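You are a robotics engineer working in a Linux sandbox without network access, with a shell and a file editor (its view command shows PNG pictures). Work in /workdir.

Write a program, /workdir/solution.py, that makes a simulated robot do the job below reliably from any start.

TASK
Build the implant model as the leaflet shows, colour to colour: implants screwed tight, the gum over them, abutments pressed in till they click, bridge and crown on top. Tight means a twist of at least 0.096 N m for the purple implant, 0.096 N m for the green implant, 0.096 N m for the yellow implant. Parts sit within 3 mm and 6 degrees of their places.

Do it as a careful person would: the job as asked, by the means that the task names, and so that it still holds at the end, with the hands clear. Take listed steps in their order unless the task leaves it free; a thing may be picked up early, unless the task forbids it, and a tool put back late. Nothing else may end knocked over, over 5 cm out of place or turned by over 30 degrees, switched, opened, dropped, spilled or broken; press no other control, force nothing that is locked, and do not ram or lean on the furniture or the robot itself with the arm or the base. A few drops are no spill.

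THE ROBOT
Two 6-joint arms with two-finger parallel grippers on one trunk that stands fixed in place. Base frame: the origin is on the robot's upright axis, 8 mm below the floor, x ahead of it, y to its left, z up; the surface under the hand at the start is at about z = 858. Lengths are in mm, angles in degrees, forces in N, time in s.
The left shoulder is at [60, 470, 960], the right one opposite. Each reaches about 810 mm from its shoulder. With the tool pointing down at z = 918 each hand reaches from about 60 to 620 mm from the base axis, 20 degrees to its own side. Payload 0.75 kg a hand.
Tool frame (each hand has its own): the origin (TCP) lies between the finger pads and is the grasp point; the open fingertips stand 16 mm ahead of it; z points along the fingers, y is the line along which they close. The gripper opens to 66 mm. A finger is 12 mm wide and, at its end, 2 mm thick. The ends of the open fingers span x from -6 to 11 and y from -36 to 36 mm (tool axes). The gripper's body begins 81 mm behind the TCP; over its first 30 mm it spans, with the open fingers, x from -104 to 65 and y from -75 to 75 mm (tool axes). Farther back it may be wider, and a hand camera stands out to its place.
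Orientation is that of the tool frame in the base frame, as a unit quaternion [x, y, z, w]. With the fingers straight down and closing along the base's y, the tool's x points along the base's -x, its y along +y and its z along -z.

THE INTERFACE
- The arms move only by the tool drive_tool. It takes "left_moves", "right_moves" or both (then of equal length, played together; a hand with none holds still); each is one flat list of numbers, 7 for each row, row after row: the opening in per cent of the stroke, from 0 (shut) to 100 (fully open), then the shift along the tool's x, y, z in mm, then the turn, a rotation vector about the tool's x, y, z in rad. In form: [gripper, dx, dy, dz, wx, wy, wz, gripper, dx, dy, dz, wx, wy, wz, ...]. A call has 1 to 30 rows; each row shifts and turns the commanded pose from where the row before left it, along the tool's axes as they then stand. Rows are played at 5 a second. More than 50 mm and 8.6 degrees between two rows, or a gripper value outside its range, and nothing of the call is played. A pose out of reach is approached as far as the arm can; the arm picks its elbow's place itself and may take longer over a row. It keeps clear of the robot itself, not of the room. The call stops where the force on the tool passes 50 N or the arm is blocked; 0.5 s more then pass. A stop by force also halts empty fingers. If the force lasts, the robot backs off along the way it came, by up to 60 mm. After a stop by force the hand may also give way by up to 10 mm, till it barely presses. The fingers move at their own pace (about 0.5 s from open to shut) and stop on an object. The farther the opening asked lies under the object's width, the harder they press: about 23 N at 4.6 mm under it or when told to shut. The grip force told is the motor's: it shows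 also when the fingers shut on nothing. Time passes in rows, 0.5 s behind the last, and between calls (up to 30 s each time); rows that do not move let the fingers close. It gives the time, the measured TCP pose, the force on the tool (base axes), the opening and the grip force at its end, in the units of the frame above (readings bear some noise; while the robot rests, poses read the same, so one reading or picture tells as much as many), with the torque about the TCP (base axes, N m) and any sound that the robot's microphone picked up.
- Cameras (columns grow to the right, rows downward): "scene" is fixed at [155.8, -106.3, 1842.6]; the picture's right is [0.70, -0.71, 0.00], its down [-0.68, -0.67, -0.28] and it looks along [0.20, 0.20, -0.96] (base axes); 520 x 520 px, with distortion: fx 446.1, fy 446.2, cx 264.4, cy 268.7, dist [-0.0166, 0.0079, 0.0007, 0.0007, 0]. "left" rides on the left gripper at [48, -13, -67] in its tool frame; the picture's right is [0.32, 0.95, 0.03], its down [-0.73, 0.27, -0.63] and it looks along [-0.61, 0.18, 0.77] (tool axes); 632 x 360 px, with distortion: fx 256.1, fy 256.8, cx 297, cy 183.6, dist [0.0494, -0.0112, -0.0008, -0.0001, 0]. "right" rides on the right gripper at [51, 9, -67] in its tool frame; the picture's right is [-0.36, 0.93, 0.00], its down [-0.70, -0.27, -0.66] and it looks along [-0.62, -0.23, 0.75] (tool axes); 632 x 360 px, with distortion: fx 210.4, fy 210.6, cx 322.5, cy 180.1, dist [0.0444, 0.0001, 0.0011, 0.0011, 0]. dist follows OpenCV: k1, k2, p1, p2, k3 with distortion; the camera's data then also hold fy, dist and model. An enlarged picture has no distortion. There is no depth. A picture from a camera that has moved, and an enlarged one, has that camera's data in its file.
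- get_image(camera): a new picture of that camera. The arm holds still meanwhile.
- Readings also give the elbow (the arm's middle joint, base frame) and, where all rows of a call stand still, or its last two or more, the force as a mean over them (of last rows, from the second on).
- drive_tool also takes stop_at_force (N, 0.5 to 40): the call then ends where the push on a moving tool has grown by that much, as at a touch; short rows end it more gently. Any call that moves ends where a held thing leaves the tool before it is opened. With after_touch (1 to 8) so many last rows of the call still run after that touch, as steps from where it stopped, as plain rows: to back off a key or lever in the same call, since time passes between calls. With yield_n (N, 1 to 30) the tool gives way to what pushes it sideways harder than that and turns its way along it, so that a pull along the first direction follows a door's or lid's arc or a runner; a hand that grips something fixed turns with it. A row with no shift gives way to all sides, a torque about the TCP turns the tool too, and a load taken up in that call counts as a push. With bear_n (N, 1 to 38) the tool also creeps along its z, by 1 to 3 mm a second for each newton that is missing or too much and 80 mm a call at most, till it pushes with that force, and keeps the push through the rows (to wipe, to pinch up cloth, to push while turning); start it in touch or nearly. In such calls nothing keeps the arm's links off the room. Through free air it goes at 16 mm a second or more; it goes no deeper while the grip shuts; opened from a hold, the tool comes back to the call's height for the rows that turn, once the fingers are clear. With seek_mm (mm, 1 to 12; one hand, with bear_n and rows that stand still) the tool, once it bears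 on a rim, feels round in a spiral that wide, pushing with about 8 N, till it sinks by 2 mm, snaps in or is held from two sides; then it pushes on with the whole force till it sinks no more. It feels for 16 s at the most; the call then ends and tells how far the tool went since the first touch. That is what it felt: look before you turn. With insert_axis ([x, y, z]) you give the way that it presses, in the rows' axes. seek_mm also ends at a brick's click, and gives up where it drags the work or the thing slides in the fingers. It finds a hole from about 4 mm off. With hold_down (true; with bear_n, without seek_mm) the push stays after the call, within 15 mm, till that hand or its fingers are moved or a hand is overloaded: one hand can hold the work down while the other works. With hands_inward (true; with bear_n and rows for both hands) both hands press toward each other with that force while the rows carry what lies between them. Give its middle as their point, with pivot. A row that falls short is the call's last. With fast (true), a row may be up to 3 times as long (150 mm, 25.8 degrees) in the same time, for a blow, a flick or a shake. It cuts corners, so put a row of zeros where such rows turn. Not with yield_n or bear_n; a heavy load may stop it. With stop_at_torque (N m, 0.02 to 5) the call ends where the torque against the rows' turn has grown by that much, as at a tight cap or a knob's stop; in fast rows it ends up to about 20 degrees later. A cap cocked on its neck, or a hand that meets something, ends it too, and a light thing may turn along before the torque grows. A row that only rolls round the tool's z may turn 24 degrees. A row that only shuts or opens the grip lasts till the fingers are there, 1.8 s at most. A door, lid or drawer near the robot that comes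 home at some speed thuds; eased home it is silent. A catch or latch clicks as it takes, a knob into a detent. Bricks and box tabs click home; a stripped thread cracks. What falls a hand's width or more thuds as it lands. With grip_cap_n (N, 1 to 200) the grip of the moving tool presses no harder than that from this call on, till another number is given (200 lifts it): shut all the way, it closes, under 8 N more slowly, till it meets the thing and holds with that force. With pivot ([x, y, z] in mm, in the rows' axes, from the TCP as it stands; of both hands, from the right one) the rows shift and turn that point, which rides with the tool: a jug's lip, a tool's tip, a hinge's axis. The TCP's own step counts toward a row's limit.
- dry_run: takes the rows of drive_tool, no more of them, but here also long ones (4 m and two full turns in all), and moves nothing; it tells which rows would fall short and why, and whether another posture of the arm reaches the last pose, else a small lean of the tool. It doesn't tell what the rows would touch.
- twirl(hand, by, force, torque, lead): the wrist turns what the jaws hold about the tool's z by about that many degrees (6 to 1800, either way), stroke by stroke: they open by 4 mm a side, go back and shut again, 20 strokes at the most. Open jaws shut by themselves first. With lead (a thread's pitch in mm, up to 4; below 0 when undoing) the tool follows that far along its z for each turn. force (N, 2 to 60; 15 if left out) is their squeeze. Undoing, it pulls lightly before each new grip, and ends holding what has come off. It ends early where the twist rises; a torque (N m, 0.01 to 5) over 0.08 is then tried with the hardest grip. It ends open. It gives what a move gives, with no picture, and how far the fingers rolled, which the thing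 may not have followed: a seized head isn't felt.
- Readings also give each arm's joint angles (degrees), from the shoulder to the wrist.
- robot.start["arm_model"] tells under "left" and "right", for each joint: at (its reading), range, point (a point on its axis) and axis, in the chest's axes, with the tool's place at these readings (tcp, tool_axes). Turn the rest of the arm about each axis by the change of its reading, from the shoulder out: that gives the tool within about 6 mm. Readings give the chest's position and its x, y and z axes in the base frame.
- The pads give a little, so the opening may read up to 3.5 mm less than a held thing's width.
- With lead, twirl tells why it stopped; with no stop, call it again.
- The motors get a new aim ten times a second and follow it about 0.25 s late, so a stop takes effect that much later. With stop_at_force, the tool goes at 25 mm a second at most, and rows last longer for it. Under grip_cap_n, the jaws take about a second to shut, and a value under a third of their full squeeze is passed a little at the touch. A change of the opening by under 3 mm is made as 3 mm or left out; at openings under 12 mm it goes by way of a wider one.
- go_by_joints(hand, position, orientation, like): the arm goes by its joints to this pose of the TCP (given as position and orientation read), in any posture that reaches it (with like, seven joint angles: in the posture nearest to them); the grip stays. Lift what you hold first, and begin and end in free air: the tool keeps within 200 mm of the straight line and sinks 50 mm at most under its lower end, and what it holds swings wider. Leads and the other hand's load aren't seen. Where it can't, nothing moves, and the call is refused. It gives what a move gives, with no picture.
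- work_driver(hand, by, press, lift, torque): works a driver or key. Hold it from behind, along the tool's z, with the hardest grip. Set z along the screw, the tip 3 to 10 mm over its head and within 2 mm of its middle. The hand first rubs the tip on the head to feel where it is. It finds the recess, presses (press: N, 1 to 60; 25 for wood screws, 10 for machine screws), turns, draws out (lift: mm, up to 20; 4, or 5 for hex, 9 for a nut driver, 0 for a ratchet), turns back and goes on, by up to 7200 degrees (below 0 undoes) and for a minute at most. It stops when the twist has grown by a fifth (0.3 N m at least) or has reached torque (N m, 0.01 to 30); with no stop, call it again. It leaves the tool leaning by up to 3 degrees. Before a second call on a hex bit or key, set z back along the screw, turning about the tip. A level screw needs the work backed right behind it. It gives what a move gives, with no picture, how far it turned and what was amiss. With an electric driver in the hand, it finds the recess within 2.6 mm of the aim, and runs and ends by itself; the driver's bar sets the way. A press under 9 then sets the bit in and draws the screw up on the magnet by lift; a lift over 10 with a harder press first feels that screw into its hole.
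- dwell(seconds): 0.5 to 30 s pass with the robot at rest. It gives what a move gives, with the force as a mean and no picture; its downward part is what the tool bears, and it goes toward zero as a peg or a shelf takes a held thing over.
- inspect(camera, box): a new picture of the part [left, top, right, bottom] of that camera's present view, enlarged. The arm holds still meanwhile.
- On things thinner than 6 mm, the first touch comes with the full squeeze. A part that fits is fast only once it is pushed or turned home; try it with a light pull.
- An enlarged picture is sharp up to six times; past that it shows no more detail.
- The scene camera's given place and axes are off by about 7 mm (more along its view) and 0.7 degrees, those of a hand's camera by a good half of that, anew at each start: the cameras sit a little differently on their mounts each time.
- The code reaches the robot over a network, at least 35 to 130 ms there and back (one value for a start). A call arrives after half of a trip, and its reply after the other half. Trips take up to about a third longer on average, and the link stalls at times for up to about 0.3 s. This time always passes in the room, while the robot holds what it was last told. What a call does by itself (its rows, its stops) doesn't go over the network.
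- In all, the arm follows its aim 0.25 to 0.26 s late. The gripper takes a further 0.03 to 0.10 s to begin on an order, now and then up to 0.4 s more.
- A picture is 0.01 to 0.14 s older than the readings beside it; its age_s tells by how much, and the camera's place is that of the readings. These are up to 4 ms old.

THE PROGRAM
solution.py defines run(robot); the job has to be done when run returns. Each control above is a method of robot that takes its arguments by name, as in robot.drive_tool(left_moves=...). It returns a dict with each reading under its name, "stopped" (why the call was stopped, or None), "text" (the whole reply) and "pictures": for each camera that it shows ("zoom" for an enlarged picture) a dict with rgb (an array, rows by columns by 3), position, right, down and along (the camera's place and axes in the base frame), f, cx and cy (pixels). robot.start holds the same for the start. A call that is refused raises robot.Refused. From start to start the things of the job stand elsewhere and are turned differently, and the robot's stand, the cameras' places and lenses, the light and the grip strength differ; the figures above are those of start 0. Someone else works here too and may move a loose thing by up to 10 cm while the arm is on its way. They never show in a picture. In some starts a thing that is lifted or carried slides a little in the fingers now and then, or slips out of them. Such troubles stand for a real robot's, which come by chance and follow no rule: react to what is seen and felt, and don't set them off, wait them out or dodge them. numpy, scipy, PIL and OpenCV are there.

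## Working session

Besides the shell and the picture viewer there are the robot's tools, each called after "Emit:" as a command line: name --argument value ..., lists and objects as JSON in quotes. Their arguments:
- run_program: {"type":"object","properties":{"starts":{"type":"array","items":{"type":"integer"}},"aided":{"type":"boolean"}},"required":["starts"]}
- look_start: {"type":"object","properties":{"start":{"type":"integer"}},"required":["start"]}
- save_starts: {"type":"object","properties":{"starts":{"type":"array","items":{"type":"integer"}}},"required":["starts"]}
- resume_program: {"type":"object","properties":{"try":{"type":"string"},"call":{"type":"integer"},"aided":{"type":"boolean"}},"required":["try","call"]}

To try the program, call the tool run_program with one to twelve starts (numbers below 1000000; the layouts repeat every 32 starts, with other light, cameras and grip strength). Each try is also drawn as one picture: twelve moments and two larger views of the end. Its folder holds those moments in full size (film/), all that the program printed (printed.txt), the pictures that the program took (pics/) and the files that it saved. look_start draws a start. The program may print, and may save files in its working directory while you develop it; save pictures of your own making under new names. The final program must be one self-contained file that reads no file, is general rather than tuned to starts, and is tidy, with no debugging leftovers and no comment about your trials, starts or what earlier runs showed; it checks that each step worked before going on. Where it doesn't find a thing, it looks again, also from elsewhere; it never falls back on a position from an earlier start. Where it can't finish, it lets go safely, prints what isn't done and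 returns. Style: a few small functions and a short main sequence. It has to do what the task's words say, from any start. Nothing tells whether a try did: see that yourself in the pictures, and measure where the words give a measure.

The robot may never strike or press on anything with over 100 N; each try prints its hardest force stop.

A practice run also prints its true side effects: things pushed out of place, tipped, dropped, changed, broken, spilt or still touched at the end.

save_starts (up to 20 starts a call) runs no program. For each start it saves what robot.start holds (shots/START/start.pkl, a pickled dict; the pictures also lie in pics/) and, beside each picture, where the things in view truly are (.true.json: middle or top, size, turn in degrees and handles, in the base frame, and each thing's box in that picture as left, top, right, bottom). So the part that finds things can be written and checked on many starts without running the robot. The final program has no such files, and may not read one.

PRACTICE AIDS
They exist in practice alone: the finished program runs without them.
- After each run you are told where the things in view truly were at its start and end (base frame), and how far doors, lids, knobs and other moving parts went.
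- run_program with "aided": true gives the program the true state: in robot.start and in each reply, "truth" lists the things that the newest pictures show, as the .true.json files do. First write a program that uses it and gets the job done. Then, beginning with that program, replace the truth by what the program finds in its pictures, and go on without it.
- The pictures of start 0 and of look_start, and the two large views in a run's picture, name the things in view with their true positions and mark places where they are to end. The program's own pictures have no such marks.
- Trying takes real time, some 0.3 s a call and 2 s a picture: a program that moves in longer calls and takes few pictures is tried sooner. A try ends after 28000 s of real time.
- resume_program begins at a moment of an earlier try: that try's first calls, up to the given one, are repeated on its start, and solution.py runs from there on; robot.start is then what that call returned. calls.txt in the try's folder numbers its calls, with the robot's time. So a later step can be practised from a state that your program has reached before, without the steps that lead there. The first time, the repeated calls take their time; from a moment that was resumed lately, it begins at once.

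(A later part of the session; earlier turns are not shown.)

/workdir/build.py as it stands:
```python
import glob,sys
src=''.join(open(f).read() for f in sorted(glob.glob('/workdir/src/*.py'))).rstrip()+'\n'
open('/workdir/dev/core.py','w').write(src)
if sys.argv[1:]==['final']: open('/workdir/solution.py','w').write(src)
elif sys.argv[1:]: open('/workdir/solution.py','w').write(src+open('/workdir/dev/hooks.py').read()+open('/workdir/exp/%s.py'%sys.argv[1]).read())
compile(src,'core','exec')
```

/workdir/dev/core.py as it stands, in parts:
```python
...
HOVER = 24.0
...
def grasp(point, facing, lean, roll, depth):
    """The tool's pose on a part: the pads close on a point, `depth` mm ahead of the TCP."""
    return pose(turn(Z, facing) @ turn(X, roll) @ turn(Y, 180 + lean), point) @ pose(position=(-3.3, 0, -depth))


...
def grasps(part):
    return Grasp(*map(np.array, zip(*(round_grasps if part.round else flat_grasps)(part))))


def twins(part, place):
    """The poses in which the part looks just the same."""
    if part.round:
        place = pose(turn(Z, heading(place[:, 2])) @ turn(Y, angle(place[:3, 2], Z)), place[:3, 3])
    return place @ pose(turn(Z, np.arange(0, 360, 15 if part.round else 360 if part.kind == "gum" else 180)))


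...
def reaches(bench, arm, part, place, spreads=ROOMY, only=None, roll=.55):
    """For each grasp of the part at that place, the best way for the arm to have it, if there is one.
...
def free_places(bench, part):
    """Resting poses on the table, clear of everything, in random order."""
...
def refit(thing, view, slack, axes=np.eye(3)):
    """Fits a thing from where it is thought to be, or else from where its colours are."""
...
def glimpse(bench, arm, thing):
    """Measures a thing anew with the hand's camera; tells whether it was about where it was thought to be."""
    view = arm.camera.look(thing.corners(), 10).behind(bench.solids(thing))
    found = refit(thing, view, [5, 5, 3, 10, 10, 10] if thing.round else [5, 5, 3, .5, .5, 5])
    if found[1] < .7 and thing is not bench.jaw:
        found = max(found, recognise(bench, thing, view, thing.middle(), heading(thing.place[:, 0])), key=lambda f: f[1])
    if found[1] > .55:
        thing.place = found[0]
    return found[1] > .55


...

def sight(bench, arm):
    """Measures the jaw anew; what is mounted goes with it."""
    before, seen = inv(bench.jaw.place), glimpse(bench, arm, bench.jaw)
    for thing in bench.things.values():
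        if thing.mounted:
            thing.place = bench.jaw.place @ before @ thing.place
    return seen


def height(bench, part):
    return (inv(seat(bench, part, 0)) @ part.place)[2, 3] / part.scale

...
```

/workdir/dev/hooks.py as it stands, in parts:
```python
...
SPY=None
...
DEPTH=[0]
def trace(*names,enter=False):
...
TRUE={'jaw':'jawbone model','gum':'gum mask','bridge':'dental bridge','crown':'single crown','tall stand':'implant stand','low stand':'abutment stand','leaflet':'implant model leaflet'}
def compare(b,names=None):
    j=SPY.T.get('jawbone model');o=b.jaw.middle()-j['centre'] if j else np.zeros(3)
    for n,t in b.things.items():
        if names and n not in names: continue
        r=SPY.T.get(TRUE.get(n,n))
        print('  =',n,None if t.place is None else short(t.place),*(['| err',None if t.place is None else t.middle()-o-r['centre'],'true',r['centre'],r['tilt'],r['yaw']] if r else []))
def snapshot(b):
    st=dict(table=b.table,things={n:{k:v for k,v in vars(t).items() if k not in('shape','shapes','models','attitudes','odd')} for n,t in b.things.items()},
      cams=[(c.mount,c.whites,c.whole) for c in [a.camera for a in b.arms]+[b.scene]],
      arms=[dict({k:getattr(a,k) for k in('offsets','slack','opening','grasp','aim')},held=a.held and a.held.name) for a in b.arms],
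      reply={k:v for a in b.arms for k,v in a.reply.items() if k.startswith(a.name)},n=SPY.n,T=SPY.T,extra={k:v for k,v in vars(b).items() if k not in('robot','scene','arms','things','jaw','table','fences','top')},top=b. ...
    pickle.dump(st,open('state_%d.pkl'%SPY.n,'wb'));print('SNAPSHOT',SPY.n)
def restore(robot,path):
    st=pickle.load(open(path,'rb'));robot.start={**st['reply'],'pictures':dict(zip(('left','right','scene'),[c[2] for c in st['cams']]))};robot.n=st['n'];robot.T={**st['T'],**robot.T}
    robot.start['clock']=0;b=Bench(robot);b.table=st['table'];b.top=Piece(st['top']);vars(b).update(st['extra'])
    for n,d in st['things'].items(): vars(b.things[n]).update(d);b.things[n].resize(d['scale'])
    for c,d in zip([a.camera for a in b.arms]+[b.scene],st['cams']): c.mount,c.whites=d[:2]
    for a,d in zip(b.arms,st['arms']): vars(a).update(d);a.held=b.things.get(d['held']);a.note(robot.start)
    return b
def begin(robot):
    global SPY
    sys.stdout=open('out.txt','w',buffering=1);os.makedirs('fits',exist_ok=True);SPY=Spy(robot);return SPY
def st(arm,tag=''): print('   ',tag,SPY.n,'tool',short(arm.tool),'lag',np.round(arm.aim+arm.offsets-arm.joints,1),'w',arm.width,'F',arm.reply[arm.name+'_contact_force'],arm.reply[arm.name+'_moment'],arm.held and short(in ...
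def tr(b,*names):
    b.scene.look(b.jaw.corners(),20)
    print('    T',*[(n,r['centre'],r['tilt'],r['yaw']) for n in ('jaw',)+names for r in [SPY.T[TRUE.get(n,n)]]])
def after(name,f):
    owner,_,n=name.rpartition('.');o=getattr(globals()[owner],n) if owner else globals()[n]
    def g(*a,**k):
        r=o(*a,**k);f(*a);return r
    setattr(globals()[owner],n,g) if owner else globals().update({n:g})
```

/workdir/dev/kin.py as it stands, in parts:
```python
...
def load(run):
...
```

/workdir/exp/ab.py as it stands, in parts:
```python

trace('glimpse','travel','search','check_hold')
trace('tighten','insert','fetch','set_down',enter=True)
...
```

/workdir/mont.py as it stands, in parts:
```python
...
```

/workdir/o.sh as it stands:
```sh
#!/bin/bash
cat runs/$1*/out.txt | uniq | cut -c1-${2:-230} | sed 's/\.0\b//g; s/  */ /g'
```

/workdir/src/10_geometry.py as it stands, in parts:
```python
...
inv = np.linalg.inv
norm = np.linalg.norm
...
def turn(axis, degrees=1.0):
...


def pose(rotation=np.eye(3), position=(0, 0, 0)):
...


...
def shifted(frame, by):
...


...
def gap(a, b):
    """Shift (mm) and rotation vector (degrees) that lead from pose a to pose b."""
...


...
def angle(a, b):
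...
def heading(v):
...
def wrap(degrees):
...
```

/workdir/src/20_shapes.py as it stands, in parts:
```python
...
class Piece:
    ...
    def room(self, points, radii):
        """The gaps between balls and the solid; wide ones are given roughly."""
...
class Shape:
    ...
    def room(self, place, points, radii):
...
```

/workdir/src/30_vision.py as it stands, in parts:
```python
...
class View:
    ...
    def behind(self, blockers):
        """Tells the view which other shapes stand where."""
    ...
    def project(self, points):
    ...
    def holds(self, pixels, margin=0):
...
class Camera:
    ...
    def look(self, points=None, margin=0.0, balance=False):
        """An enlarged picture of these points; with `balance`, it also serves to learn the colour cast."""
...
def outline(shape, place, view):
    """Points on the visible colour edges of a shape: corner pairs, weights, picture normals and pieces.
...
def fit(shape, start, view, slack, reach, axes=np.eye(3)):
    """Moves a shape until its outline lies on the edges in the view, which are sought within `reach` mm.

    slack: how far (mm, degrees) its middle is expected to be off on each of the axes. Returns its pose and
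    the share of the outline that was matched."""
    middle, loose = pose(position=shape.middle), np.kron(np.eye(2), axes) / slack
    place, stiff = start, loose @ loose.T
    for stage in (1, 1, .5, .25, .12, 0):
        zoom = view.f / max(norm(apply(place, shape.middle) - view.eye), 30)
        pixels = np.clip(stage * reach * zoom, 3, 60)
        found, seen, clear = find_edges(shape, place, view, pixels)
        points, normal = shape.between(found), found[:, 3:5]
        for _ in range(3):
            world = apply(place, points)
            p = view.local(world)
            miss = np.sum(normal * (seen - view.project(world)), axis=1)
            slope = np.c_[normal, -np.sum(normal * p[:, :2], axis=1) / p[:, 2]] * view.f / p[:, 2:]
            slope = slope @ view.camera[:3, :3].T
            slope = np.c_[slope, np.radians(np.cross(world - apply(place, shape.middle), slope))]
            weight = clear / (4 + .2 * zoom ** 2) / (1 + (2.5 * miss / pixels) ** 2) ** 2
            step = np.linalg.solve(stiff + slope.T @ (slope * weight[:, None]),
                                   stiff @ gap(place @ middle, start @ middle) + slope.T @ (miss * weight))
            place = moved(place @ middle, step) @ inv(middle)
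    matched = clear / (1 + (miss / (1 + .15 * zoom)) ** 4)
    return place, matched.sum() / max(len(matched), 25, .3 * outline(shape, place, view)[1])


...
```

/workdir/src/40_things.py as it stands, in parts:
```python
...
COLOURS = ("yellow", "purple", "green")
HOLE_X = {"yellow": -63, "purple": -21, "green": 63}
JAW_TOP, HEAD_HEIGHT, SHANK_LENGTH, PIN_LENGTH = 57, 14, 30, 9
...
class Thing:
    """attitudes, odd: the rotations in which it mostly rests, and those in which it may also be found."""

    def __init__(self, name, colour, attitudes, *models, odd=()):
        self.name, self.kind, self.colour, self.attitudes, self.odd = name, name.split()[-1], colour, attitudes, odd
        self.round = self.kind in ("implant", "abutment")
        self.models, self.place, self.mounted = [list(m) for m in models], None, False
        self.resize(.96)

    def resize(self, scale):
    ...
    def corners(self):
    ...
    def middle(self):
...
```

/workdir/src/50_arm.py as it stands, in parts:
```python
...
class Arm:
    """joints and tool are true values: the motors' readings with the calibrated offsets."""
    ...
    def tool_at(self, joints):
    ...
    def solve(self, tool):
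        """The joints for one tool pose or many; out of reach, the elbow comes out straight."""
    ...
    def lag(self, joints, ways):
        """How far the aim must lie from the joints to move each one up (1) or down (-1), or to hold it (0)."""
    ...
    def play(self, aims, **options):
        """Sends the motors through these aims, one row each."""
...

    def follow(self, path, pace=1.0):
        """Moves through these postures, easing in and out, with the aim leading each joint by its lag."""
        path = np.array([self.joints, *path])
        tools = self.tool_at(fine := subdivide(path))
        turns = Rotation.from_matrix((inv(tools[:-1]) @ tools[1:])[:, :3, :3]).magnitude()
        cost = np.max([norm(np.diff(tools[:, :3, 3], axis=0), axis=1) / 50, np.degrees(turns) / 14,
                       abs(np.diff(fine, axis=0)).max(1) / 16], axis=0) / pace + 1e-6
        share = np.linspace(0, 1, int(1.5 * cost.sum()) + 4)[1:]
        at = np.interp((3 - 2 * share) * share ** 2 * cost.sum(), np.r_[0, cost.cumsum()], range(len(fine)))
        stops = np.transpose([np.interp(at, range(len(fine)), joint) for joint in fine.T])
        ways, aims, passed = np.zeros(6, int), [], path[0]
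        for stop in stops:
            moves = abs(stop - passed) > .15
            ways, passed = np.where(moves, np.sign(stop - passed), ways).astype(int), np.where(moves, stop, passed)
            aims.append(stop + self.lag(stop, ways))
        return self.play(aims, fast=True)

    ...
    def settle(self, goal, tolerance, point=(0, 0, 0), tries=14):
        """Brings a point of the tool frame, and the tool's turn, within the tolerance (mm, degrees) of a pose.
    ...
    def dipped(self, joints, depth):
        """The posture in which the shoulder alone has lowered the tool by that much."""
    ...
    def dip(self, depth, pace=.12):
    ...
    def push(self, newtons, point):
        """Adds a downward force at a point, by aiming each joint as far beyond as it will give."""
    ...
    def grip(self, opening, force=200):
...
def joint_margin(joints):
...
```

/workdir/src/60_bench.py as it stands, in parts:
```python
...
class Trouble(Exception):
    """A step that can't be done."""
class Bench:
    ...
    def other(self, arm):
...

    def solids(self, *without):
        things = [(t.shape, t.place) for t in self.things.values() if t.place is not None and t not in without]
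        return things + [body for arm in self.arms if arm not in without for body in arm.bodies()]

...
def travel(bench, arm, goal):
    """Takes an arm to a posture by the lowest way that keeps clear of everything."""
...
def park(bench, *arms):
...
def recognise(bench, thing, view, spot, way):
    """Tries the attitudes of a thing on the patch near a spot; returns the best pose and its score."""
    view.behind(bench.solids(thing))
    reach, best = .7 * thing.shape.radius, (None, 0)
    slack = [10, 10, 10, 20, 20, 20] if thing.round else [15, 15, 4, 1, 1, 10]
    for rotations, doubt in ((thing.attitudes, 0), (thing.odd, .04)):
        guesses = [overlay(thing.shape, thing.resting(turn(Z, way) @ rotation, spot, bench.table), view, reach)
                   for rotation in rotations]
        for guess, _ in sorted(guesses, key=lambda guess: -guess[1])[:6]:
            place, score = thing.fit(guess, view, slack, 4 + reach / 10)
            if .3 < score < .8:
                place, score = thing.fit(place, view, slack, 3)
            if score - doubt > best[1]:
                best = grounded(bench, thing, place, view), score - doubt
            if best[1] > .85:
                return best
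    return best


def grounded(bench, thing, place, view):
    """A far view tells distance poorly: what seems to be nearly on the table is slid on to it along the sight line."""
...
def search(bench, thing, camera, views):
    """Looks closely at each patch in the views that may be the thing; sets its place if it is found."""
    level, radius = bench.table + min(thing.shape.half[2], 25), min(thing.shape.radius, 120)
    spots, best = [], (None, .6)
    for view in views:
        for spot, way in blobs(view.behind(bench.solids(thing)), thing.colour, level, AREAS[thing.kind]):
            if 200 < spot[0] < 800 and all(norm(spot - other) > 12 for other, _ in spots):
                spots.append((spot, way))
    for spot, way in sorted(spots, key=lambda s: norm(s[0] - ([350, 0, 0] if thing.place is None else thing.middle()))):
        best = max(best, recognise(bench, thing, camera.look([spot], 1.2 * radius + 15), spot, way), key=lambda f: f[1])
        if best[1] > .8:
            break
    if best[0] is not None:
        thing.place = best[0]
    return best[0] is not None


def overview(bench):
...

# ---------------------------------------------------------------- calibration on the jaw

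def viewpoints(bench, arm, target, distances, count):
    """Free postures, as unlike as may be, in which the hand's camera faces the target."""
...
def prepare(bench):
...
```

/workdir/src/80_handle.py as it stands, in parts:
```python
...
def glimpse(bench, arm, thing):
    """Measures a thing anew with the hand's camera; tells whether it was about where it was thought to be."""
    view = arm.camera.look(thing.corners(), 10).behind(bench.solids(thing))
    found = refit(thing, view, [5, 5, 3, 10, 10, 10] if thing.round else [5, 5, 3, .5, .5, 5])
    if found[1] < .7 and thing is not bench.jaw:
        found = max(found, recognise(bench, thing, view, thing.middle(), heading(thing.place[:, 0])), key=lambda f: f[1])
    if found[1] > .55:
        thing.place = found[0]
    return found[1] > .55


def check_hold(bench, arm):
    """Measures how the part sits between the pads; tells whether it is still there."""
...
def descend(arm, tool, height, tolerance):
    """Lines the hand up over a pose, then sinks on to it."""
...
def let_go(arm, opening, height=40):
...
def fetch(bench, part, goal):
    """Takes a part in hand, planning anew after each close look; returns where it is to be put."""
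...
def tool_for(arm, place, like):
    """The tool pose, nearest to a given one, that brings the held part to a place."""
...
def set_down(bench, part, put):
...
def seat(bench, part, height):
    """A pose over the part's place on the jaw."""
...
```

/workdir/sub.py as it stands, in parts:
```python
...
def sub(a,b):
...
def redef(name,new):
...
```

```bash
cd /workdir && ./o.sh 018
```

```text
[409 657s] fetch(green abutment [351.6 -19.7 923.7] t0.4/113 h-93.4)
 [410 663s] travel(right [ 53.6 54.4 47.6 -49.7 91.2 106.5]) -> True
 [411 663s] glimpse(right green abutment) -> True
 dip 424 tool [ 507.7 -120.7 927.9] t129.2/-43 h126.9 lag [ 0. -2.6 -1.1 -0.4 0.4 0.2] w 11.9 F [3.8, 4.4, -5.4] [-0.01, -0.11, 0.04] [109.3 181.6 5.5] t103.7/-135 h77.9
 [425 682s] check_hold(right) -> True
 grasp [-13.4 -0. 24.8] t128.3/1 h5.4
 fetch -> (-2.59 right [355.2 -28.4 948.5] t127.9/113 h112.9 21.43 13.43 [351.6 -19.7 923.7] t0.4/113 h-93.4)
[425 682s] insert(green abutment (-2.59 right [355.2 -28.4 948.5] t127.9/113 h112.9 21.43 13.43 [351.6 -19.7 923.7] t0.4/113 h-93.4))
 [426 688s] travel(right [40.8 18.9 94.9 59.4 59.3 76.4]) -> True
 [427 688s] check_hold(right) -> True
 grasp [-13.4 0. 24.7] t128.1/1 h5.5
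 [428 688s] glimpse(right jaw) -> False
 insert -> False
```

```bash
cd /workdir && python mont.py /tmp/m.png 2 632 runs/018_start10/fits/*
```

```text
(no output)
```

View /tmp/m.png

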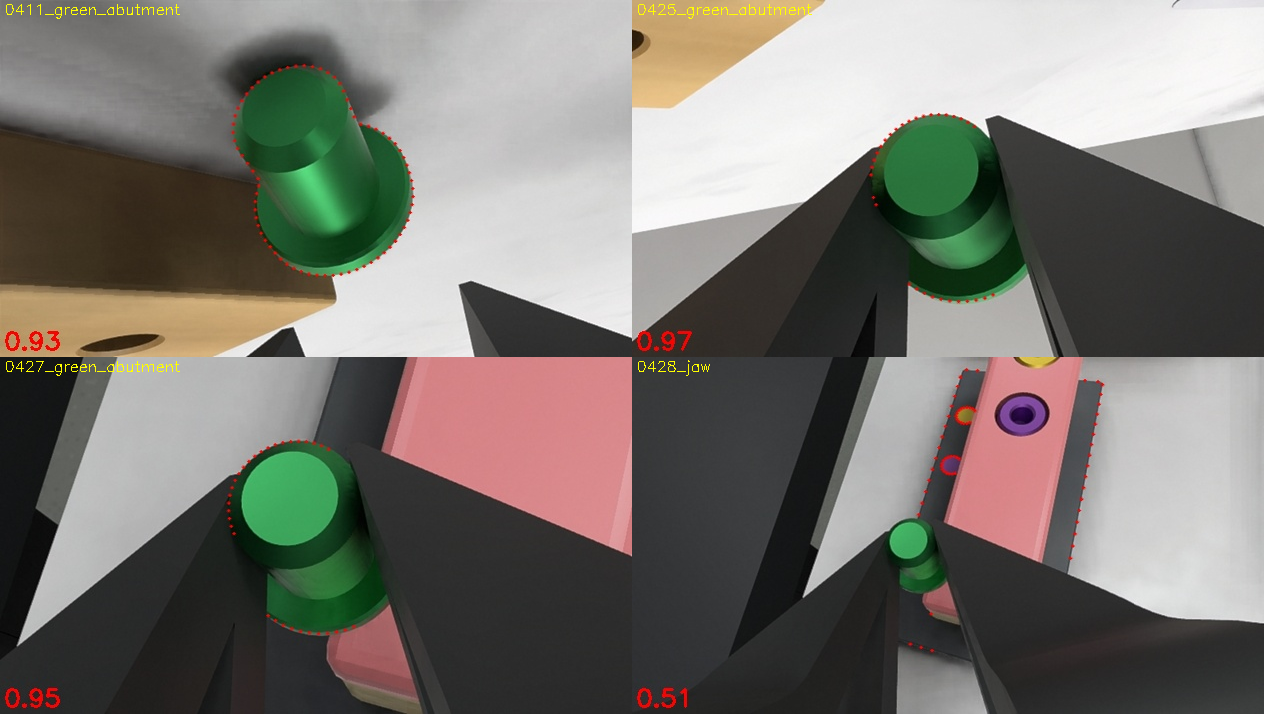

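```bash
cd /workdir && python - <<'EOF'
from sub import *
sub(", 25, .3 * outline(shape, place, view)[1])",", 25)")
sub('''            if score - doubt > best[1]:
                best = grounded(bench, thing, place, view), score - doubt
''','''            seen, whole = outline(thing.shape, place, view)
            score *= min(1, len(seen) / (.4 * whole + 1))
            if score - doubt > best[1]:
                best = grounded(bench, thing, place, view), score - doubt
''')
sub(" and thing is not bench.jaw:",":")
redef('sight','''def sight(bench, arm):
    """Measures the jaw anew, with the gum once that is on; what is mounted goes with it."""
    jaw, gum, before = bench.jaw, bench.things["gum"], inv(bench.jaw.place)
    model = jaw.models[0] + [(corners + JAW_TOP * Z, *rest) for corners, *rest in gum.models[0] if gum.mounted]
    whole = Thing("jaw", jaw.colour, [], model, scale=jaw.scale, place=jaw.place)
    view = arm.camera.look(whole.corners(), 10).behind(bench.solids(jaw, gum.mounted and gum))
    place, score = refit(whole, view, [5, 5, 2, .5, .5, 4])
    for thing in bench.things.values():
        if score > .55 and (thing.mounted or thing is jaw):
            thing.place = place @ before @ thing.place
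    return score > .55''')
sub("*models, odd=()):","*models, odd=(), scale=.96, place=None):")
sub('''models], None, False
        self.resize(.96)''','''models], place, False
        self.resize(scale)''')
EOF
sed -i "s/'search','check_hold'/'search','check_hold','sight'/" exp/ab.py; python build.py ab
```

```text
(no output)
```

Emit:
resume_program --try "016_start10" --call 409 --aided true

```text
start 10: the program ran to its end; ended at 718 s after 45 calls; force stops 0; side effects: none; picture: runs/019_start10/film.png
truly, at the start (base frame, mm): gum mask middle [390.0, -242.0, 864.0], turned -13.0 degrees; single crown middle [433.0, 348.0, 872.0], turned 22.0 degrees; dental bridge middle [341.0, 282.0, 872.0], turned 178.0 degrees; purple implant middle [467.0, 292.0, 867.0], turned 51.0 degrees; green implant middle [451.0, 79.0, 867.0], turned -89.0 degrees; yellow implant middle [329.0, 339.0, 866.0], turned 6.0 degrees; green abutment middle [514.0, -137.0, 865.0], turned 39.0 degrees; yellow abutment middle [474.0, -230.0, 871.0], turned -97.0 degrees; purple abutment middle [397.0, -199.0, 865.0], turned 139.0 degrees; jawbone model middle [360.0, 35.0, 884.0], turned -93.0 degrees; implant stand middle [388.0, 204.0, 874.0], turned -85.0 degrees; abutment stand middle [443.0, -155.0, 866.0], turned -110.0 degrees; end lamp lower arm middle [634.0, -84.0, 1134.0], turned to 0.0 degrees (shut -30.0, open 30.0); implant model leaflet middle [612.0, 223.0, 986.0], turned -90.0 degrees; end lamp swivel middle [603.0, -105.0, 902.0], turned to 0.0 degrees (shut -70.0, open 70.0)
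truly, at the end (base frame, mm): gum mask middle [355.0, 38.0, 918.0], turned -93.0 degrees; single crown middle [433.0, 348.0, 872.0], turned 22.0 degrees; dental bridge middle [341.0, 282.0, 872.0], turned 178.0 degrees; purple implant middle [357.0, 59.0, 904.0], turned -68.0 degrees; green implant middle [352.0, -22.0, 904.0], turned -175.0 degrees; yellow implant middle [359.0, 100.0, 904.0], turned -178.0 degrees; green abutment middle [352.0, -22.0, 931.0], turned 39.0 degrees; yellow abutment middle [478.0, -205.0, 871.0], turned -93.0 degrees; purple abutment middle [397.0, -199.0, 865.0], turned 139.0 degrees; jawbone model middle [356.0, 39.0, 884.0], turned -93.0 degrees; implant stand middle [388.0, 204.0, 874.0], turned -85.0 degrees; abutment stand middle [443.0, -154.0, 866.0], turned -110.0 degrees
truly, parts that move: end lamp lower arm turns from -30 (shut) to 30 (open) degrees: 0 at the start, 0 to 0 on the way, 0 at the end; end lamp swivel turns from -70 (shut) to 70 (open) degrees: 0 at the start, 0 to 0 on the way, 0 at the end
```

```bash
cd /workdir && ./o.sh 019 | tail -n +9
```

```text
 [425 686s] travel(right [41.1 18.9 94.5 58.3 59.2 77.5]) -> True
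 [426 686s] check_hold(right) -> True
 grasp [-13.1 0.1 24.2] t128.4/1 h5.8
 [427 686s] sight(right) -> True
 dip 434 tool [355.7 -30.3 949.4] t128.5/114 h116.3 lag [ 0. 0.2 -0.7 -0.1 0.2 0.1] w 11.9 F [-9.1, -7.3, 3.8] [0.02, 0.02, 0.11] [ 0.1 0.2 11. ] t0.1/-98 h-155.6
 insert -> True
SNAPSHOT 434
[[-0.45 -0.02 -0.2 -0.02 -0.2 -0. ]
 [ 0.29 -0.01 -0.17 0.12 -0.06 -0. ]
 [ 0. -0.51 -0.32 0.15 0.03 -0. ]]
[ 0. 0.28 0.2 -0.27 -0.12 0. ] [ 0.09 0.44 0.01 -0.1 -0.22 -0.1 ] [-1.7, -1, 2.2] [0.09, 0.25, 0.17] [-0.16 0.08 6.7 ] t0.3/-165 h-155.6
[ 0. 0.55 0.4 -0.54 -0.25 0.01] [ 0.12 0.55 0.01 -0.2 -0.32 -0.2 ] [-1.9, 1.1, 4.3] [0.07, 0.26, 0.18] [-0.16 0.19 5.4 ] t0.5/-155 h-155.5
[ 0. 0.83 0.6 -0.8 -0.37 0.01] [ 0.12 0.56 0.02 -0.2 -0.33 -0.2 ] [-1.5, -0.4, 7.8] [0.02, 0.25, 0.23] [-0.14 0.18 5.24] t0.5/-157 h-155.5
[ 0. 1.11 0.8 -1.07 -0.5 0.01] [ 0.11 0.57 0.02 -0.2 -0.33 0. ] [-1.2, -0.7, 11.1] [0.02, 0.21, 0.25] [-0.09 0.17 5.16] t0.5/-176 h-155.6
[ 0. 1.38 1. -1.33 -0.62 0.02] [ 0.11 0.62 -0.01 -0.19 -0.32 -0. ] [-3.5, -2.6, 13.5] [0.21, 0.06, -0.12] [-0.15 0.2 4.91] t0.5/-178 h-155.6
[ 0. 1.66 1.2 -1.6 -0.75 0.02] [ 0.11 0.62 -0. -0.18 -0.32 0.01] [-5.5, -1.7, 15.2] [0.26, 0.02, -0.2] [-0.14 0.22 4.9 ] t0.5/-179 h-155.6
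[ 0. 1.94 1.4 -1.86 -0.87 0.02] [ 0.09 0.63 0. -0.1 -0.32 0. ] [-5.7, -0.7, 16.4] [0.27, -0.09, -0.21] [-0.22 0.28 4.95] t0.5/174 h-155.7
[ 0. 2.21 1.6 -2.13 -1. 0.02] [ 0.11 0.61 0. -0.19 -0.5 -0.1 ] [4, 2.9, 21.3] [0.15, 0.47, 0.26] [-0.38 0.84 4.84] t0.5/-157 h-155.7
[ 0. 2.49 1.8 -2.4 -1.12 0.03] [ 0.11 0.62 0. -0.19 -0.5 0.2 ] [2.1, 1.6, 22.6] [0.37, 0.35, 0.09] [-0.33 0.83 4.76] t0.6/178 h-155.9
 <444 drive_tool> heard: snap
[ 0. 2.77 2. -2.66 -1.25 0.03] [ 0.18 0.61 0.15 -0.09 -0.74 0.09] [6.7, 5.4, 27.6] [-0.3, 0.33, 0.4] [-0.69 0.57 4.08] t0.6/-175 h-156
[ 0. 3.04 2.21 -2.93 -1.37 0.03] [ 0.18 0.61 0.15 -0.09 -0.75 0.19] [5.1, 3.1, 28.2] [0.06, 0.58, 0.24] [-0.68 0.57 4.08] t0.6/178 h-156
[ 0. 3.32 2.41 -3.19 -1.5 0.04] [ 0.18 0.61 0.15 -0.09 -0.74 0.2 ] [8.3, 8.2, 32.3] [-0.01, 0.41, 0.36] [-0.66 0.53 4.05] t0.6/177 h-156
 relax 448 tool [355.92 -29.19 942.55] t128.9/114 h115.2 lag [-0. -1.6 -0.7 -0.2 0.1 -0.1] w 11.9 F [-1.8, -1.8, -0.3] [-0.14, -0.27, -0.21] [-0.84 0.25 4.08] t0.6/172 h-156.1
[449 711s] check_hold(right) -> True
 grasp [-13.07 0.09 24.04] t128/1 h5.9
 dip 451 tool [355.23 -30.43 982.17] t128.2/111 h121.4 lag [-0. -2.6 -0.5 0.3 -0.2 0. ] w 25.7 F [4.1, 4.9, -3.9] [-0.08, 0.02, 0.05] 
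[453 718s] travel(right [ 85 -12 100 0 92 0]) -> True
 T ('jaw', [356, 39, 884], 0, -93) ('green abutment', [352, -22, 931], 0, 39)
SNAPSHOT 454
```

```bash
cd /workdir
python - <<'EOF'
import json,glob,numpy as np
for s in range(22):
    f=glob.glob(f'shots/{s}/pics/*scene.true.json')
    if not f: print(s,glob.glob(f'shots/{s}/*/*'));continue
    T=json.load(open(f[0]));T=T if isinstance(T,list) else T.get('things',T);T={t['name']:t for t in T}
    j=T.get('jawbone model')
    if not j: print(s,'nojaw');continue
    c=np.array(j['centre'][:2]);a=np.radians(j['yaw']);u=np.array([np.cos(a),np.sin(a)]);sc=j['size'][0]/210
    H=c+np.outer([-63,-21,63],u)*sc
    d=lambda H:np.minimum(np.linalg.norm(H-[60,470],axis=-1),np.linalg.norm(H-[60,-470],axis=-1))
    G=np.array([(x,y) for x in range(-90,1,2) for y in range(-90,91,2)]);G=G[np.argsort(np.linalg.norm(G,axis=1))]
    ok=d(H[None]+G[:,None]).max(1)<570
    print(s,c,j['yaw'],d(H).round(),G[ok][0],'minx',min(t['centre'][0] for n,t in T.items()),'leaf',T.get('implant model leaflet',{}).get('centre'))
EOF
```

```text
0 [423.  24.] -101.0 [539. 563. 560.] [0 0] minx 390.0 leaf None
1 [ 353. -148.] -92.0 [483. 451. 391.] [0 0] minx 270.0 leaf None
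2 [385. -45.] -102.0 [569. 553. 483.] [0 0] minx 347.0 leaf [671.0, 106.0, 983.0]
3 ['shots/3/pics/000_scene.png', 'shots/3/pics/000_left.json', 'shots/3/pics/000_left.png', 'shots/3/pics/000_scene.json', 'shots/3/pics/000_right.png', 'shots/3/pics/000_right.json']
4 [401.  33.] -92.0 [508. 539. 556.] [0 0] minx 350.0 leaf [657.0, 168.0, 978.0]
5 [451. -35.] -80.0 [587. 597. 551.] [-36  -6] minx 355.0 leaf [662.0, 147.0, 978.0]
6 [ 439. -130.] -100.0 [560. 526. 462.] [0 0] minx 328.0 leaf [712.0, -13.0, 972.0]
7 [413. -46.] -93.0 [579. 568. 505.] [-8  6] minx 332.0 leaf [676.0, 72.0, 982.0]
8 [498. -85.] -84.0 [622. 596. 549.] [-36 -38] minx 404.0 leaf None
9 [429. -60.] -101.0 [604. 569. 501.] [-20 -28] minx 317.0 leaf None
10 [360.  35.] -93.0 [482. 513. 534.] [0 0] minx 329.0 leaf [612.0, 223.0, 986.0]
11 [ 427. -126.] -96.0 [548. 518. 461.] [0 0] minx 330.0 leaf None
12 [424. -15.] -93.0 [561. 591. 534.] [-14  16] minx 355.0 leaf None
13 [438.  -6.] -101.0 [572. 595. 548.] [-18  18] minx 361.0 leaf None
14 [419.  64.] -84.0 [495. 526. 592.] [-10  20] minx 359.0 leaf [685.0, 209.0, 984.0]
15 [391. -67.] -100.0 [573. 539. 471.] [ 0 -4] minx 335.0 leaf [645.0, 53.0, 976.0]
16 [369. -63.] -97.0 [563. 528. 460.] [0 0] minx 347.0 leaf [622.0, 32.0, 969.0]
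17 [ 397. -135.] -104.0 [526. 492. 426.] [0 0] minx 278.0 leaf None
18 [ 438. -140.] -84.0 [538. 513. 470.] [0 0] minx 335.0 leaf [681.0, 23.0, 975.0]
19 [420. -27.] -85.0 [563. 585. 530.] [-10 -12] minx 307.0 leaf [653.0, 193.0, 971.0]
20 [419. -36.] -84.0 [566. 578. 521.] [-6 -6] minx 306.0 leaf [677.0, 106.0, 985.0]
21 [414. -84.] -104.0 [579. 542. 470.] [-8 -6] minx 363.0 leaf [688.0, -20.0, 980.0]
```

```bash
cd /workdir && cat > src/90_task.py <<'EOF'
# ---------------------------------------------------------------- the steps of the job

PITCH, THREAD, TIGHT = 4, 10.5, .3
ENTRY = {"implant": 0, "gum": HEAD_HEIGHT, "abutment": HEAD_HEIGHT, "bridge": 35, "crown": 35}
SEATED = {"implant": THREAD - SHANK_LENGTH, "gum": 0, "abutment": HEAD_HEIGHT - PIN_LENGTH, "bridge": 17, "crown": 17}


def height(bench, part):
    """How far the part is above its seat."""
    return (inv(bench.seat(part, SEATED[part.kind])) @ part.place)[2, 3]


def press(bench, arm, part):
    """Pushes the held part down; tells whether it went home, an abutment with a click."""
    clicks, way = part.kind == "abutment", ENTRY[part.kind] - SEATED[part.kind]
    for force in range(0, 48 if clicks else 9, 3):
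        if clicks and any(sound in arm.reply["text"] for sound in ("snap", "click")):
            return True
        if height(bench, part) > .55 * way if clicks and force > 9 else not clicks and height(bench, part) < 1:
            break
        arm.push(3, part.middle())
    return not clicks and height(bench, part) < 4


def insert(bench, part, put):
    """Lowers the held part on to its place and lets go once it sits there."""
    arm = put.arm

    def above(clearance, aside=(0, 0, 0)):
        tool = tool_for(arm, bench.seat(part, ENTRY[part.kind] - 3), put.tool)
        return arm.dipped(arm.solve(shifted(tool, aside)), -3 - clearance)

    for aside in (0 * X, 0 * X, 1.5 * X, -1.5 * X, 1.5 * Y, -1.5 * Y):
        hover = max((above(32, side * part.round * put.tool[:3, 1]) for side in (-26, 26)), key=joint_margin)
        if not (travel(bench, arm, hover) and check_hold(bench, arm) and glimpse(bench, arm, bench.jaw)):
            return False
        arm.follow([above(28), above(5)], .3)
        arm.settle(arm.tool_at(above(5, aside)), [.5, .5, 2, 1.2, 1.2, 4 if part.round else .5], arm.grasp[:3, 3])
        arm.dip(height(bench, part))
        home = press(bench, arm, part)
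        arm.ease()
        if home:
            let_go(arm, put.opening)
            bench.fix(part, SEATED[part.kind])
            return True
        arm.follow([above(12)], .2)
    return False


def on_head(arm, part, lean, rolls):
    """Postures that hold an implant's head, the hand leaning and rolled round the implant by these angles."""
    facings = pose(turn(Z, heading(part.middle() - arm.shoulder) - np.asarray(rolls)), part.place[:3, 3])
    return arm.solve(facings @ grasp(40 * part.scale * Z, 0, -lean, 0, 10.5))


def longest_stroke(bench, part):
    """The arm, its lean and the first and last angle of the longest free stroke round an implant."""
    found, rolls = [], np.arange(-160, 161, 4)
    for arm, lean in itertools.product(bench.arms, range(0, 46, 5)):
        postures = on_head(arm, part, lean, rolls)
        free = (joint_margin(postures) > 0) & (bench.room(arm, postures, 34, [part, *bench.arms])[0] > 1)
        first, last = max(rolls[~free & (rolls <= 0)], default=-164) + 4, min(rolls[~free & (rolls >= 0)], default=164) - 4
        if last - first > 30:
            found.append((last - first - 2 * lean, arm, lean, first, last))
    if not found:
        raise Trouble(f"the {part.name} is out of reach for turning")
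    return max(found, key=lambda stroke: stroke[0])[1:]


def twist(arm):
    return -np.dot(arm.reply[f"{arm.name}_moment"], arm.tool[:3, 2])


def stroke(bench, arm, part, lean, roll, last):
    """Turns the gripped implant on, in ever smaller steps as it comes home; tells whether it is tight."""
    firm = False
    while roll < last:
        step = min(1.5 if firm else 8 if part.level < 2.5 - SHANK_LENGTH else 48, last - roll)
        bench.fix(part, max(part.level - PITCH * step / 360, -SHANK_LENGTH))
        if not arm.follow(on_head(arm, part, lean, np.linspace(roll, roll + step, 7)[1:]), .8):
            break
        roll += step
        if firm and twist(arm) > TIGHT:
            return True
        if not firm and twist(arm) > .6 * TIGHT:
            firm = True
            arm.grip(0)
        firm = firm and twist(arm) > .3 * TIGHT
    return False


def tighten(bench, part):
    """Screws an implant in, stroke by stroke, until the wrist feels it tight."""
    arm, lean, first, last = longest_stroke(bench, part)
    park(bench, bench.other(arm))
    arm.opening = 34
    for _ in range(1500 // (last - first) + 1):
        if not (travel(bench, arm, arm.dipped(on_head(arm, part, lean, first), -HOVER)) and glimpse(bench, arm, bench.jaw)):
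            break
        descend(arm, arm.tool_at(on_head(arm, part, lean, first)), HOVER, 1.5)
        arm.grip(0, 12)
        gripped = abs(arm.width - 24 * part.scale + .7) < 2
        tight = gripped and stroke(bench, arm, part, lean, first, last)
        arm.ease()
        let_go(arm, 34, HOVER)
        if tight or not gripped:
            return tight
    return False


EOF
python - <<'EOF'
from sub import *
redef('seat','')
sub('''    def solids(self, *without):''','''    def seat(self, part, level):
        """The pose of a part over its place, at a level above the jaw's top."""
        x = {"gum": 0, "bridge": 21, "crown": HOLE_X["yellow"]}.get(part.kind, HOLE_X.get(part.colour))
        return self.jaw.place @ pose(position=part.scale * np.array([x, 0, JAW_TOP + level]))

    def fix(self, part, level):
        """Notes a part as mounted; the gum counts as a piece of the jaw from then on."""
        part.level, part.place = level, self.seat(part, level)
        if part.kind == "gum":
            self.jaw.models[0] += [(corners + JAW_TOP * Z, *rest) for corners, *rest in part.models[0]]
            self.jaw.colour, part.place = part.colour, None
            self.jaw.resize(self.jaw.scale)

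    def found(self, thing, place):
        thing.place = place
        for part in self.things.values():
            if part.level is not None and part.place is not None:
                part.place = self.seat(part, part.level)

    def solids(self, *without):''')
sub("self.place, self.mounted = [list(m) for m in models], place, False","self.place, self.level = [list(m) for m in models], None, None")
sub(", scale=.96, place=None):","):");sub("        self.resize(scale)\n","        self.resize(.96)\n")
sub("        thing.place = found[0]\n","        bench.found(thing, found[0])\n")
sub("        thing.place = best[0]\n","        bench.found(thing, best[0])\n")
sub("    if found[1] < .7:\n","    if found[1] < .7 and thing is not bench.jaw:\n")
sub('''    def follow(self, path''','''    def ease(self):
        """Takes off the push, by aiming the motors at where they are."""
        self.play(np.linspace(self.aim, self.joints + self.lag(self.joints, np.zeros(6, int)), 4)[1:])

    def follow(self, path''')
sub("vars(b.things[n]).update(d);","vars(b.things[n]).update(d);")
EOF
tail -5 src/80_handle.py | cat -A | tail -4
cat > exp/tw.py <<'EOF'

trace('glimpse','travel','longest_stroke')
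trace('tighten','insert','fetch',enter=True)
TW={}
after('twist',lambda a:TW.update({SPY.n:round(100*_tw(a))}))  if (_tw:=twist) else 0
def ts(b,a,p,*_): print('   tw',*TW.values());TW.clear();st(a);tr(b,p.name)
after('stroke',ts)
def run(robot):
    global B
    robot=begin(robot);B=b=restore(robot,'/workdir/runs/013_start10/state_159.pkl');park(b)
    for c in COLOURS: b.fix(b.things[c+' implant'],-19.5)
    ls=longest_stroke
    def far(b,p):
        arms=b.arms;b.arms=[arms[p.colour!='green']]
        try: return ls(b,p)
        finally: b.arms=arms
    globals()['longest_stroke']=far
    for c in COLOURS[::-1]: tighten(b,b.things[c+' implant'])
    park(b);tr(b,*[c+' implant' for c in COLOURS]);snapshot(b)
EOF
python build.py tw
```

```text
    arm.dip(part.corners()[:, 2].min() - bench.table + 2)$
    let_go(arm, put.opening)$
$
$
```

Emit:
resume_program --try "013_start10" --call 159 --aided true

```text
start 10: the program ran to its end; ended at 933 s after 472 calls; force stops 0; side effects: none; picture: runs/020_start10/film.png
truly, at the start (base frame, mm): gum mask middle [390.0, -242.0, 864.0], turned -13.0 degrees; single crown middle [433.0, 348.0, 872.0], turned 22.0 degrees; dental bridge middle [341.0, 282.0, 872.0], turned 178.0 degrees; purple implant middle [467.0, 292.0, 867.0], turned 51.0 degrees; green implant middle [451.0, 79.0, 867.0], turned -89.0 degrees; yellow implant middle [329.0, 339.0, 866.0], turned 6.0 degrees; green abutment middle [514.0, -137.0, 865.0], turned 39.0 degrees; yellow abutment middle [474.0, -230.0, 871.0], turned -97.0 degrees; purple abutment middle [397.0, -199.0, 865.0], turned 139.0 degrees; jawbone model middle [360.0, 35.0, 884.0], turned -93.0 degrees; implant stand middle [388.0, 204.0,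 874.0], turned -85.0 degrees; abutment stand middle [443.0, -155.0, 866.0], turned -110.0 degrees; end lamp lower arm middle [634.0, -84.0, 1134.0], turned to 0.0 degrees (shut -30.0, open 30.0); implant model leaflet middle [612.0, 223.0, 986.0], turned -90.0 degrees; end lamp swivel middle [603.0, -105.0, 902.0], turned to 0.0 degrees (shut -70.0, open 70.0)
truly, at the end (base frame, mm): gum mask middle [390.0, -242.0, 864.0], turned -13.0 degrees; single crown middle [433.0, 348.0, 872.0], turned 22.0 degrees; dental bridge middle [341.0, 282.0, 872.0], turned 178.0 degrees; purple implant middle [344.0, 55.0, 904.0], turned -82.0 degrees; green implant middle [340.0, -26.0, 904.0], turned -174.0 degrees; yellow implant middle [346.0, 95.0, 904.0], turned -177.0 degrees; green abutment middle [514.0, -137.0, 865.0], turned 39.0 degrees; yellow abutment middle [474.0, -230.0, 871.0], turned -97.0 degrees; purple abutment middle [397.0, -199.0, 865.0], turned 139.0 degrees; jawbone model middle [343.0, 35.0, 884.0], turned -93.0 degrees; implant stand middle [388.0, 204.0, 874.0], turned -85.0 degrees; abutment stand middle [443.0, -155.0, 866.0], turned -110.0 degrees
truly, parts that move: end lamp lower arm turns from -30 (shut) to 30 (open) degrees: 0 at the start, 0 to 0 on the way, 0 at the end; end lamp swivel turns from -70 (shut) to 70 (open) degrees: 0 at the start, 0 to 0 on the way, 0 at the end
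```

```bash
cd /workdir && ./o.sh 020 | grep -v -e 'travel.*True' -e 'glimpse.*True' -e ' tool \['
```

```text
[160 231s] tighten(green implant)
 [160 231s] longest_stroke(green implant) -> (left 5 -76 76)
 tw 8 5 4 10
 T ('jaw', [356, 39, 884], 0, -94) ('green implant', [351, -21, 912], 0, -93)
 tw 9 2 7 6
 T ('jaw', [356, 39, 884], 0, -94) ('green implant', [351, -21, 911], 0, 116)
 tw 4 3 5 4
 T ('jaw', [355, 39, 884], 0, -95) ('green implant', [350, -21, 909], 0, -37)
 tw 3 4 6 9
 T ('jaw', [354, 40, 884], 0, -95) ('green implant', [349, -21, 907], 0, 172)
 tw 3 7 7 8
 T ('jaw', [353, 40, 884], 0, -96) ('green implant', [347, -20, 906], 0, 21)
 tw -1 2 2 2 8 3 6 7 4 1 2 9 3 2 3 8 3 8 6
 T ('jaw', [352, 40, 884], 0, -97) ('green implant', [345, -20, 904], 0, -133)
 tw 11 6 7 16 20 9 21 28 22 23 25 45
 T ('jaw', [352, 40, 884], 0, -97) ('green implant', [345, -20, 904], 0, -178)
 tighten -> True
[290 433s] tighten(purple implant)
 [290 433s] longest_stroke(purple implant) -> (right 20 -60 60)
 tw 2 2 -3
 T ('jaw', [352, 40, 884], 0, -97) ('purple implant', [354, 60, 913], 0, 45)
 tw -3 4 3
 T ('jaw', [352, 40, 884], 0, -97) ('purple implant', [354, 60, 911], 0, -78)
 tw -7 -8 -5
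 T ('jaw', [352, 40, 884], 0, -97) ('purple implant', [354, 60, 910], 0, 161)
 tw 4 -2 6
 T ('jaw', [352, 40, 884], 0, -97) ('purple implant', [354, 60, 909], 0, 42)
 tw -1 -2 3
 T ('jaw', [351, 40, 884], 0, -97) ('purple implant', [354, 60, 907], 0, -83)
 tw -3 -4 -1
 T ('jaw', [351, 39, 884], 0, -96) ('purple implant', [353, 59, 906], 0, 153)
 tw 6 -5 4 5 -2 1 1 -2 6 -1 -3 1 0 11 4
 T ('jaw', [351, 39, 884], 0, -96) ('purple implant', [353, 59, 905], 0, 36)
 tw 2 5 8 2 0 3 -1 1 -3 -4 -1 7 12 13 38 31
 T ('jaw', [350, 38, 884], 0, -96) ('purple implant', [352, 58, 904], 0, -86)
 tw 15 8 0 25 31 58
 T ('jaw', [350, 38, 884], 0, -96) ('purple implant', [352, 58, 904], 0, -86)
 tighten -> True
[448 668s] tighten(yellow implant)
 [448 668s] longest_stroke(yellow implant) -> (right 30 -48 48)
 tw -8 -4
 T ('jaw', [350, 38, 884], 0, -96) ('yellow implant', [357, 99, 913], 0, -34)
 tw -7 8
 T ('jaw', [350, 38, 884], 0, -96) ('yellow implant', [356, 99, 912], 0, -129)
 tw -8 -4
 T ('jaw', [350, 38, 884], 0, -96) ('yellow implant', [357, 99, 911], 0, 134)
 tw -8 1
 T ('jaw', [350, 38, 884], 0, -96) ('yellow implant', [356, 99, 910], 0, 38)
 tw -5 0
 T ('jaw', [350, 38, 884], 0, -96) ('yellow implant', [356, 99, 909], 0, -57)
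 tw -11 3
 T ('jaw', [349, 38, 884], 0, -96) ('yellow implant', [355, 98, 908], 0, -153)
 tw -7 15
 T ('jaw', [347, 37, 884], 0, -95) ('yellow implant', [352, 98, 907], 0, 108)
 tw -13 -1 -2 -1 1 2 -7
 T ('jaw', [347, 37, 884], 0, -94) ('yellow implant', [351, 97, 906], 0, 11)
 tw 2 6 1 -2 2 -6 6 0 -5 3 -9 -1
 T ('jaw', [345, 37, 884], 0, -94) ('yellow implant', [349, 97, 905], 0, -83)
 tw -12 -2 -1 -2 -2 -8 -9 -3 11 11 14 11
 T ('jaw', [345, 36, 884], 0, -93) ('yellow implant', [348, 97, 904], 0, -178)
 tw 12 18 14 35
 T ('jaw', [343, 35, 884], 0, -93) ('yellow implant', [346, 95, 904], 0, -177)
 tighten -> True
 T ('jaw', [343, 35, 884], 0, -93) ('yellow implant', [346, 95, 904], 0, -177) ('purple implant', [344, 55, 904], 0, -82) ('green implant', [340, -26, 904], 0, -174)
SNAPSHOT 631
```

```bash
cd /workdir
cat >> src/90_task.py <<'EOF'
def mount(bench, part):
    """Gets a part on to its place from wherever it lies, by way of the table if it needs another grasp."""
    for attempt in range(12):
        refresh(bench, part)
        goal = bench.seat(part, max(SEATED[part.kind], -14))
        put = fetch(bench, part, goal)
        if put and put.place is not goal:
            set_down(bench, part, put)
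        elif put and insert(bench, part, put):
            return
        put_away(bench)
    raise Trouble(f"the {part.name} would not go on its place")


def screw_in(bench, part):
    for attempt in range(3):
        if tighten(bench, part):
            return bench.fix(part, -SHANK_LENGTH)
        refresh(bench, bench.jaw)
    raise Trouble(f"the {part.name} did not get tight")


def run(robot):
    bench = Bench(robot)
    steps = [f"{c} implant" for c in COLOURS] + ["gum"] + [f"{c} abutment" for c in COLOURS] + ["bridge", "crown"]
    try:
        prepare(bench)
        while steps:
            part = bench.things[steps[0]]
            mount(bench, part)
            if part.kind == "implant":
                screw_in(bench, part)
            steps.pop(0)
    except (Trouble, robot.Refused) as trouble:
        print(f"Stopped: {trouble}. Not done: {', '.join(steps)}.")
    put_away(bench)
    park(bench)
EOF
cat >> src/80_handle.py <<'EOF'
def put_away(bench):
    """Lays whatever is still in a hand on a free spot of the table."""
    for arm in bench.arms:
        part = arm.held
        if part and arm.width > 5:
            like = min(range(len(grasps(part).tool)), key=lambda k: min(
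                norm(gap(twin @ grasps(part).tool[k], arm.tool)) for twin in twins(part, part.place)))
            puts = (reaches(bench, arm, part, place, only=[like], roll=.2) for place in free_places(bench, part))
            set_down(bench, part, next(put[like] for put in puts if put))
        arm.held = None


EOF
cat > /tmp/new.py <<'EOF'
def stays(bench, thing, views):
    """Whether one of the views shows a thing where it is thought to be."""
    return thing.place is not None and any(
        fit(thing.shape, thing.place, view.behind(bench.solids(thing)), [2, 2, 1, 1, 1, 2], 3)[1] > .6
        for view in views if view.holds(view.project(thing.middle())))


def sweep(bench, thing):
    """Looks for a thing with the hands' cameras, all over the table."""
    spots = [bench.jaw.place[:3, 3] + [x, y, 0] for x in (0, 140) for y in range(-375, 400, 150)]
    for spot in sorted(spots, key=lambda spot: spot[1] if thing.place is None else norm(spot - thing.middle())):
        arm = min(bench.arms, key=lambda arm: norm(arm.shoulder - spot))
        park(bench, bench.other(arm))
        for posture in viewpoints(bench, arm, spot, (200, 300), 1):
            if travel(bench, arm, posture) and search(bench, thing, arm.camera, [arm.camera.look()]):
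                return True
    return False


def refresh(bench, wanted):
    """With the arms out of the way, finds again whatever is no longer in its place."""
    park(bench)
    views = overview(bench)
    for thing in bench.things.values():
        if thing.level is None and thing.kind not in ("leaflet", "lamp") and not stays(bench, thing, views):
            if not search(bench, thing, bench.scene, views) and thing is wanted and not sweep(bench, thing):
                raise Trouble(f"the {thing.name} was not found")


EOF
python - <<'EOF'
from sub import *
sub("# ---------------------------------------------------------------- calibration on the jaw",open('/tmp/new.py').read()+"# ---------------------------------------------------------------- calibration on the jaw")
sub('''        arm.ease()
        let_go(arm, 34, HOVER)''','''        let_go(arm, 34, HOVER)''')
sub("spots, best = [], (None, .6)",'spots, best = [], (None, .33 if thing.kind == "lamp" else .6)')
EOF
cat > exp/all.py <<'EOF'

def quiet(name,good=True):
    def f(*a,o=globals()[name],**k):
        r=o(*a,**k)
        if bool(r)!=good: print('%s[%d %.0fs] %s%s ->'%(' '*DEPTH[0],SPY.n,SPY.clock,name,short(a)),r)
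        return r
    globals()[name]=f
for n in ('glimpse','travel','check_hold','stays'): quiet(n)
trace('search','longest_stroke','sweep','press')
_short=short
def short(v):
    if isinstance(v,Reach): return '<%.1f %s %s t%.0f o%.0f w%.0f>'%(v.score,v.arm.name,v.tool[:3,3].round(),180-angle(v.tool[:3,2],Z),v.opening,v.width)
    return _short(v)
_pm=plan_move
def plan_move(b,p,g):
    t=time.time();r=_pm(b,p,g);print('  [%d] plan'%SPY.n,short(p.place),short(r),'GOAL' if r[1] and r[1].place is g else 'stage','%.1fs'%(time.time()-t));return r
trace('tighten','insert','set_down','mount',enter=True)
after('press',lambda b,a,p:st(a,'pressed'))
after('check_hold',lambda b,a:print('   [%d] grasp'%SPY.n,short(a.grasp),a.width))
TW={};_tw=twist
after('twist',lambda a:TW.update({SPY.n:round(100*_tw(a))}))
def ts(b,p): print('   tw',*list(TW.values())[-25:],'level',p.level);TW.clear()
after('tighten',ts)
after('refresh',lambda b,p:(compare(b,[p.name]),snapshot(b)))
after('prepare',lambda b:(print('scale',b.jaw.scale),compare(b)))
def verdict(b):
    overview(b);T=SPY.T;j=T.get('jawbone model')
    if not j: return
    s=j['size'][0]/210;R=turn(Z,j['yaw']);bad=[]
    for n,t in b.things.items():
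        if t.kind not in SEATED: continue
        r=T.get(TRUE.get(n,n))
        if not r: bad.append(n+' unseen');continue
        x={"gum": 0, "bridge": 21, "crown": -63}.get(t.kind, HOLE_X.get(t.colour));z=57+dict(implant=-8,gum=7.5,abutment=20,bridge=33.5,crown=33.5)[t.kind]-28.5
        e=(np.array(r['centre'])-j['centre'])@R-s*np.array([x,0,z]);print('  V',n,e,r['tilt'],wrap(r['yaw']-j['yaw']))
        if norm(e)>2.5 or r['tilt']>3: bad.append(n)
    print('VERDICT',bad or 'OK');print('VERDICT',bad or 'OK',file=sys.__stdout__)
_run=run;_Bench=Bench;RESUME=None
def run(robot):
    robot=begin(robot)
    class Bn(_Bench):
        def __new__(c,r):
            global B;globals()['Bench']=_Bench;B=restore(r,RESUME) if RESUME else _Bench(r);return B
    globals()['Bench']=Bn
    if RESUME:
        m,s=mount,screw_in
        globals().update(prepare=lambda b:0,mount=lambda b,p:p.level is None and m(b,p),screw_in=lambda b,p:p.level>-30 and s(b,p))
    try: _run(robot)
    except Exception: print(traceback.format_exc())
    verdict(B);print('real',time.time()-robot.t0)
EOF
python build.py all
```

```text
(no output)
```

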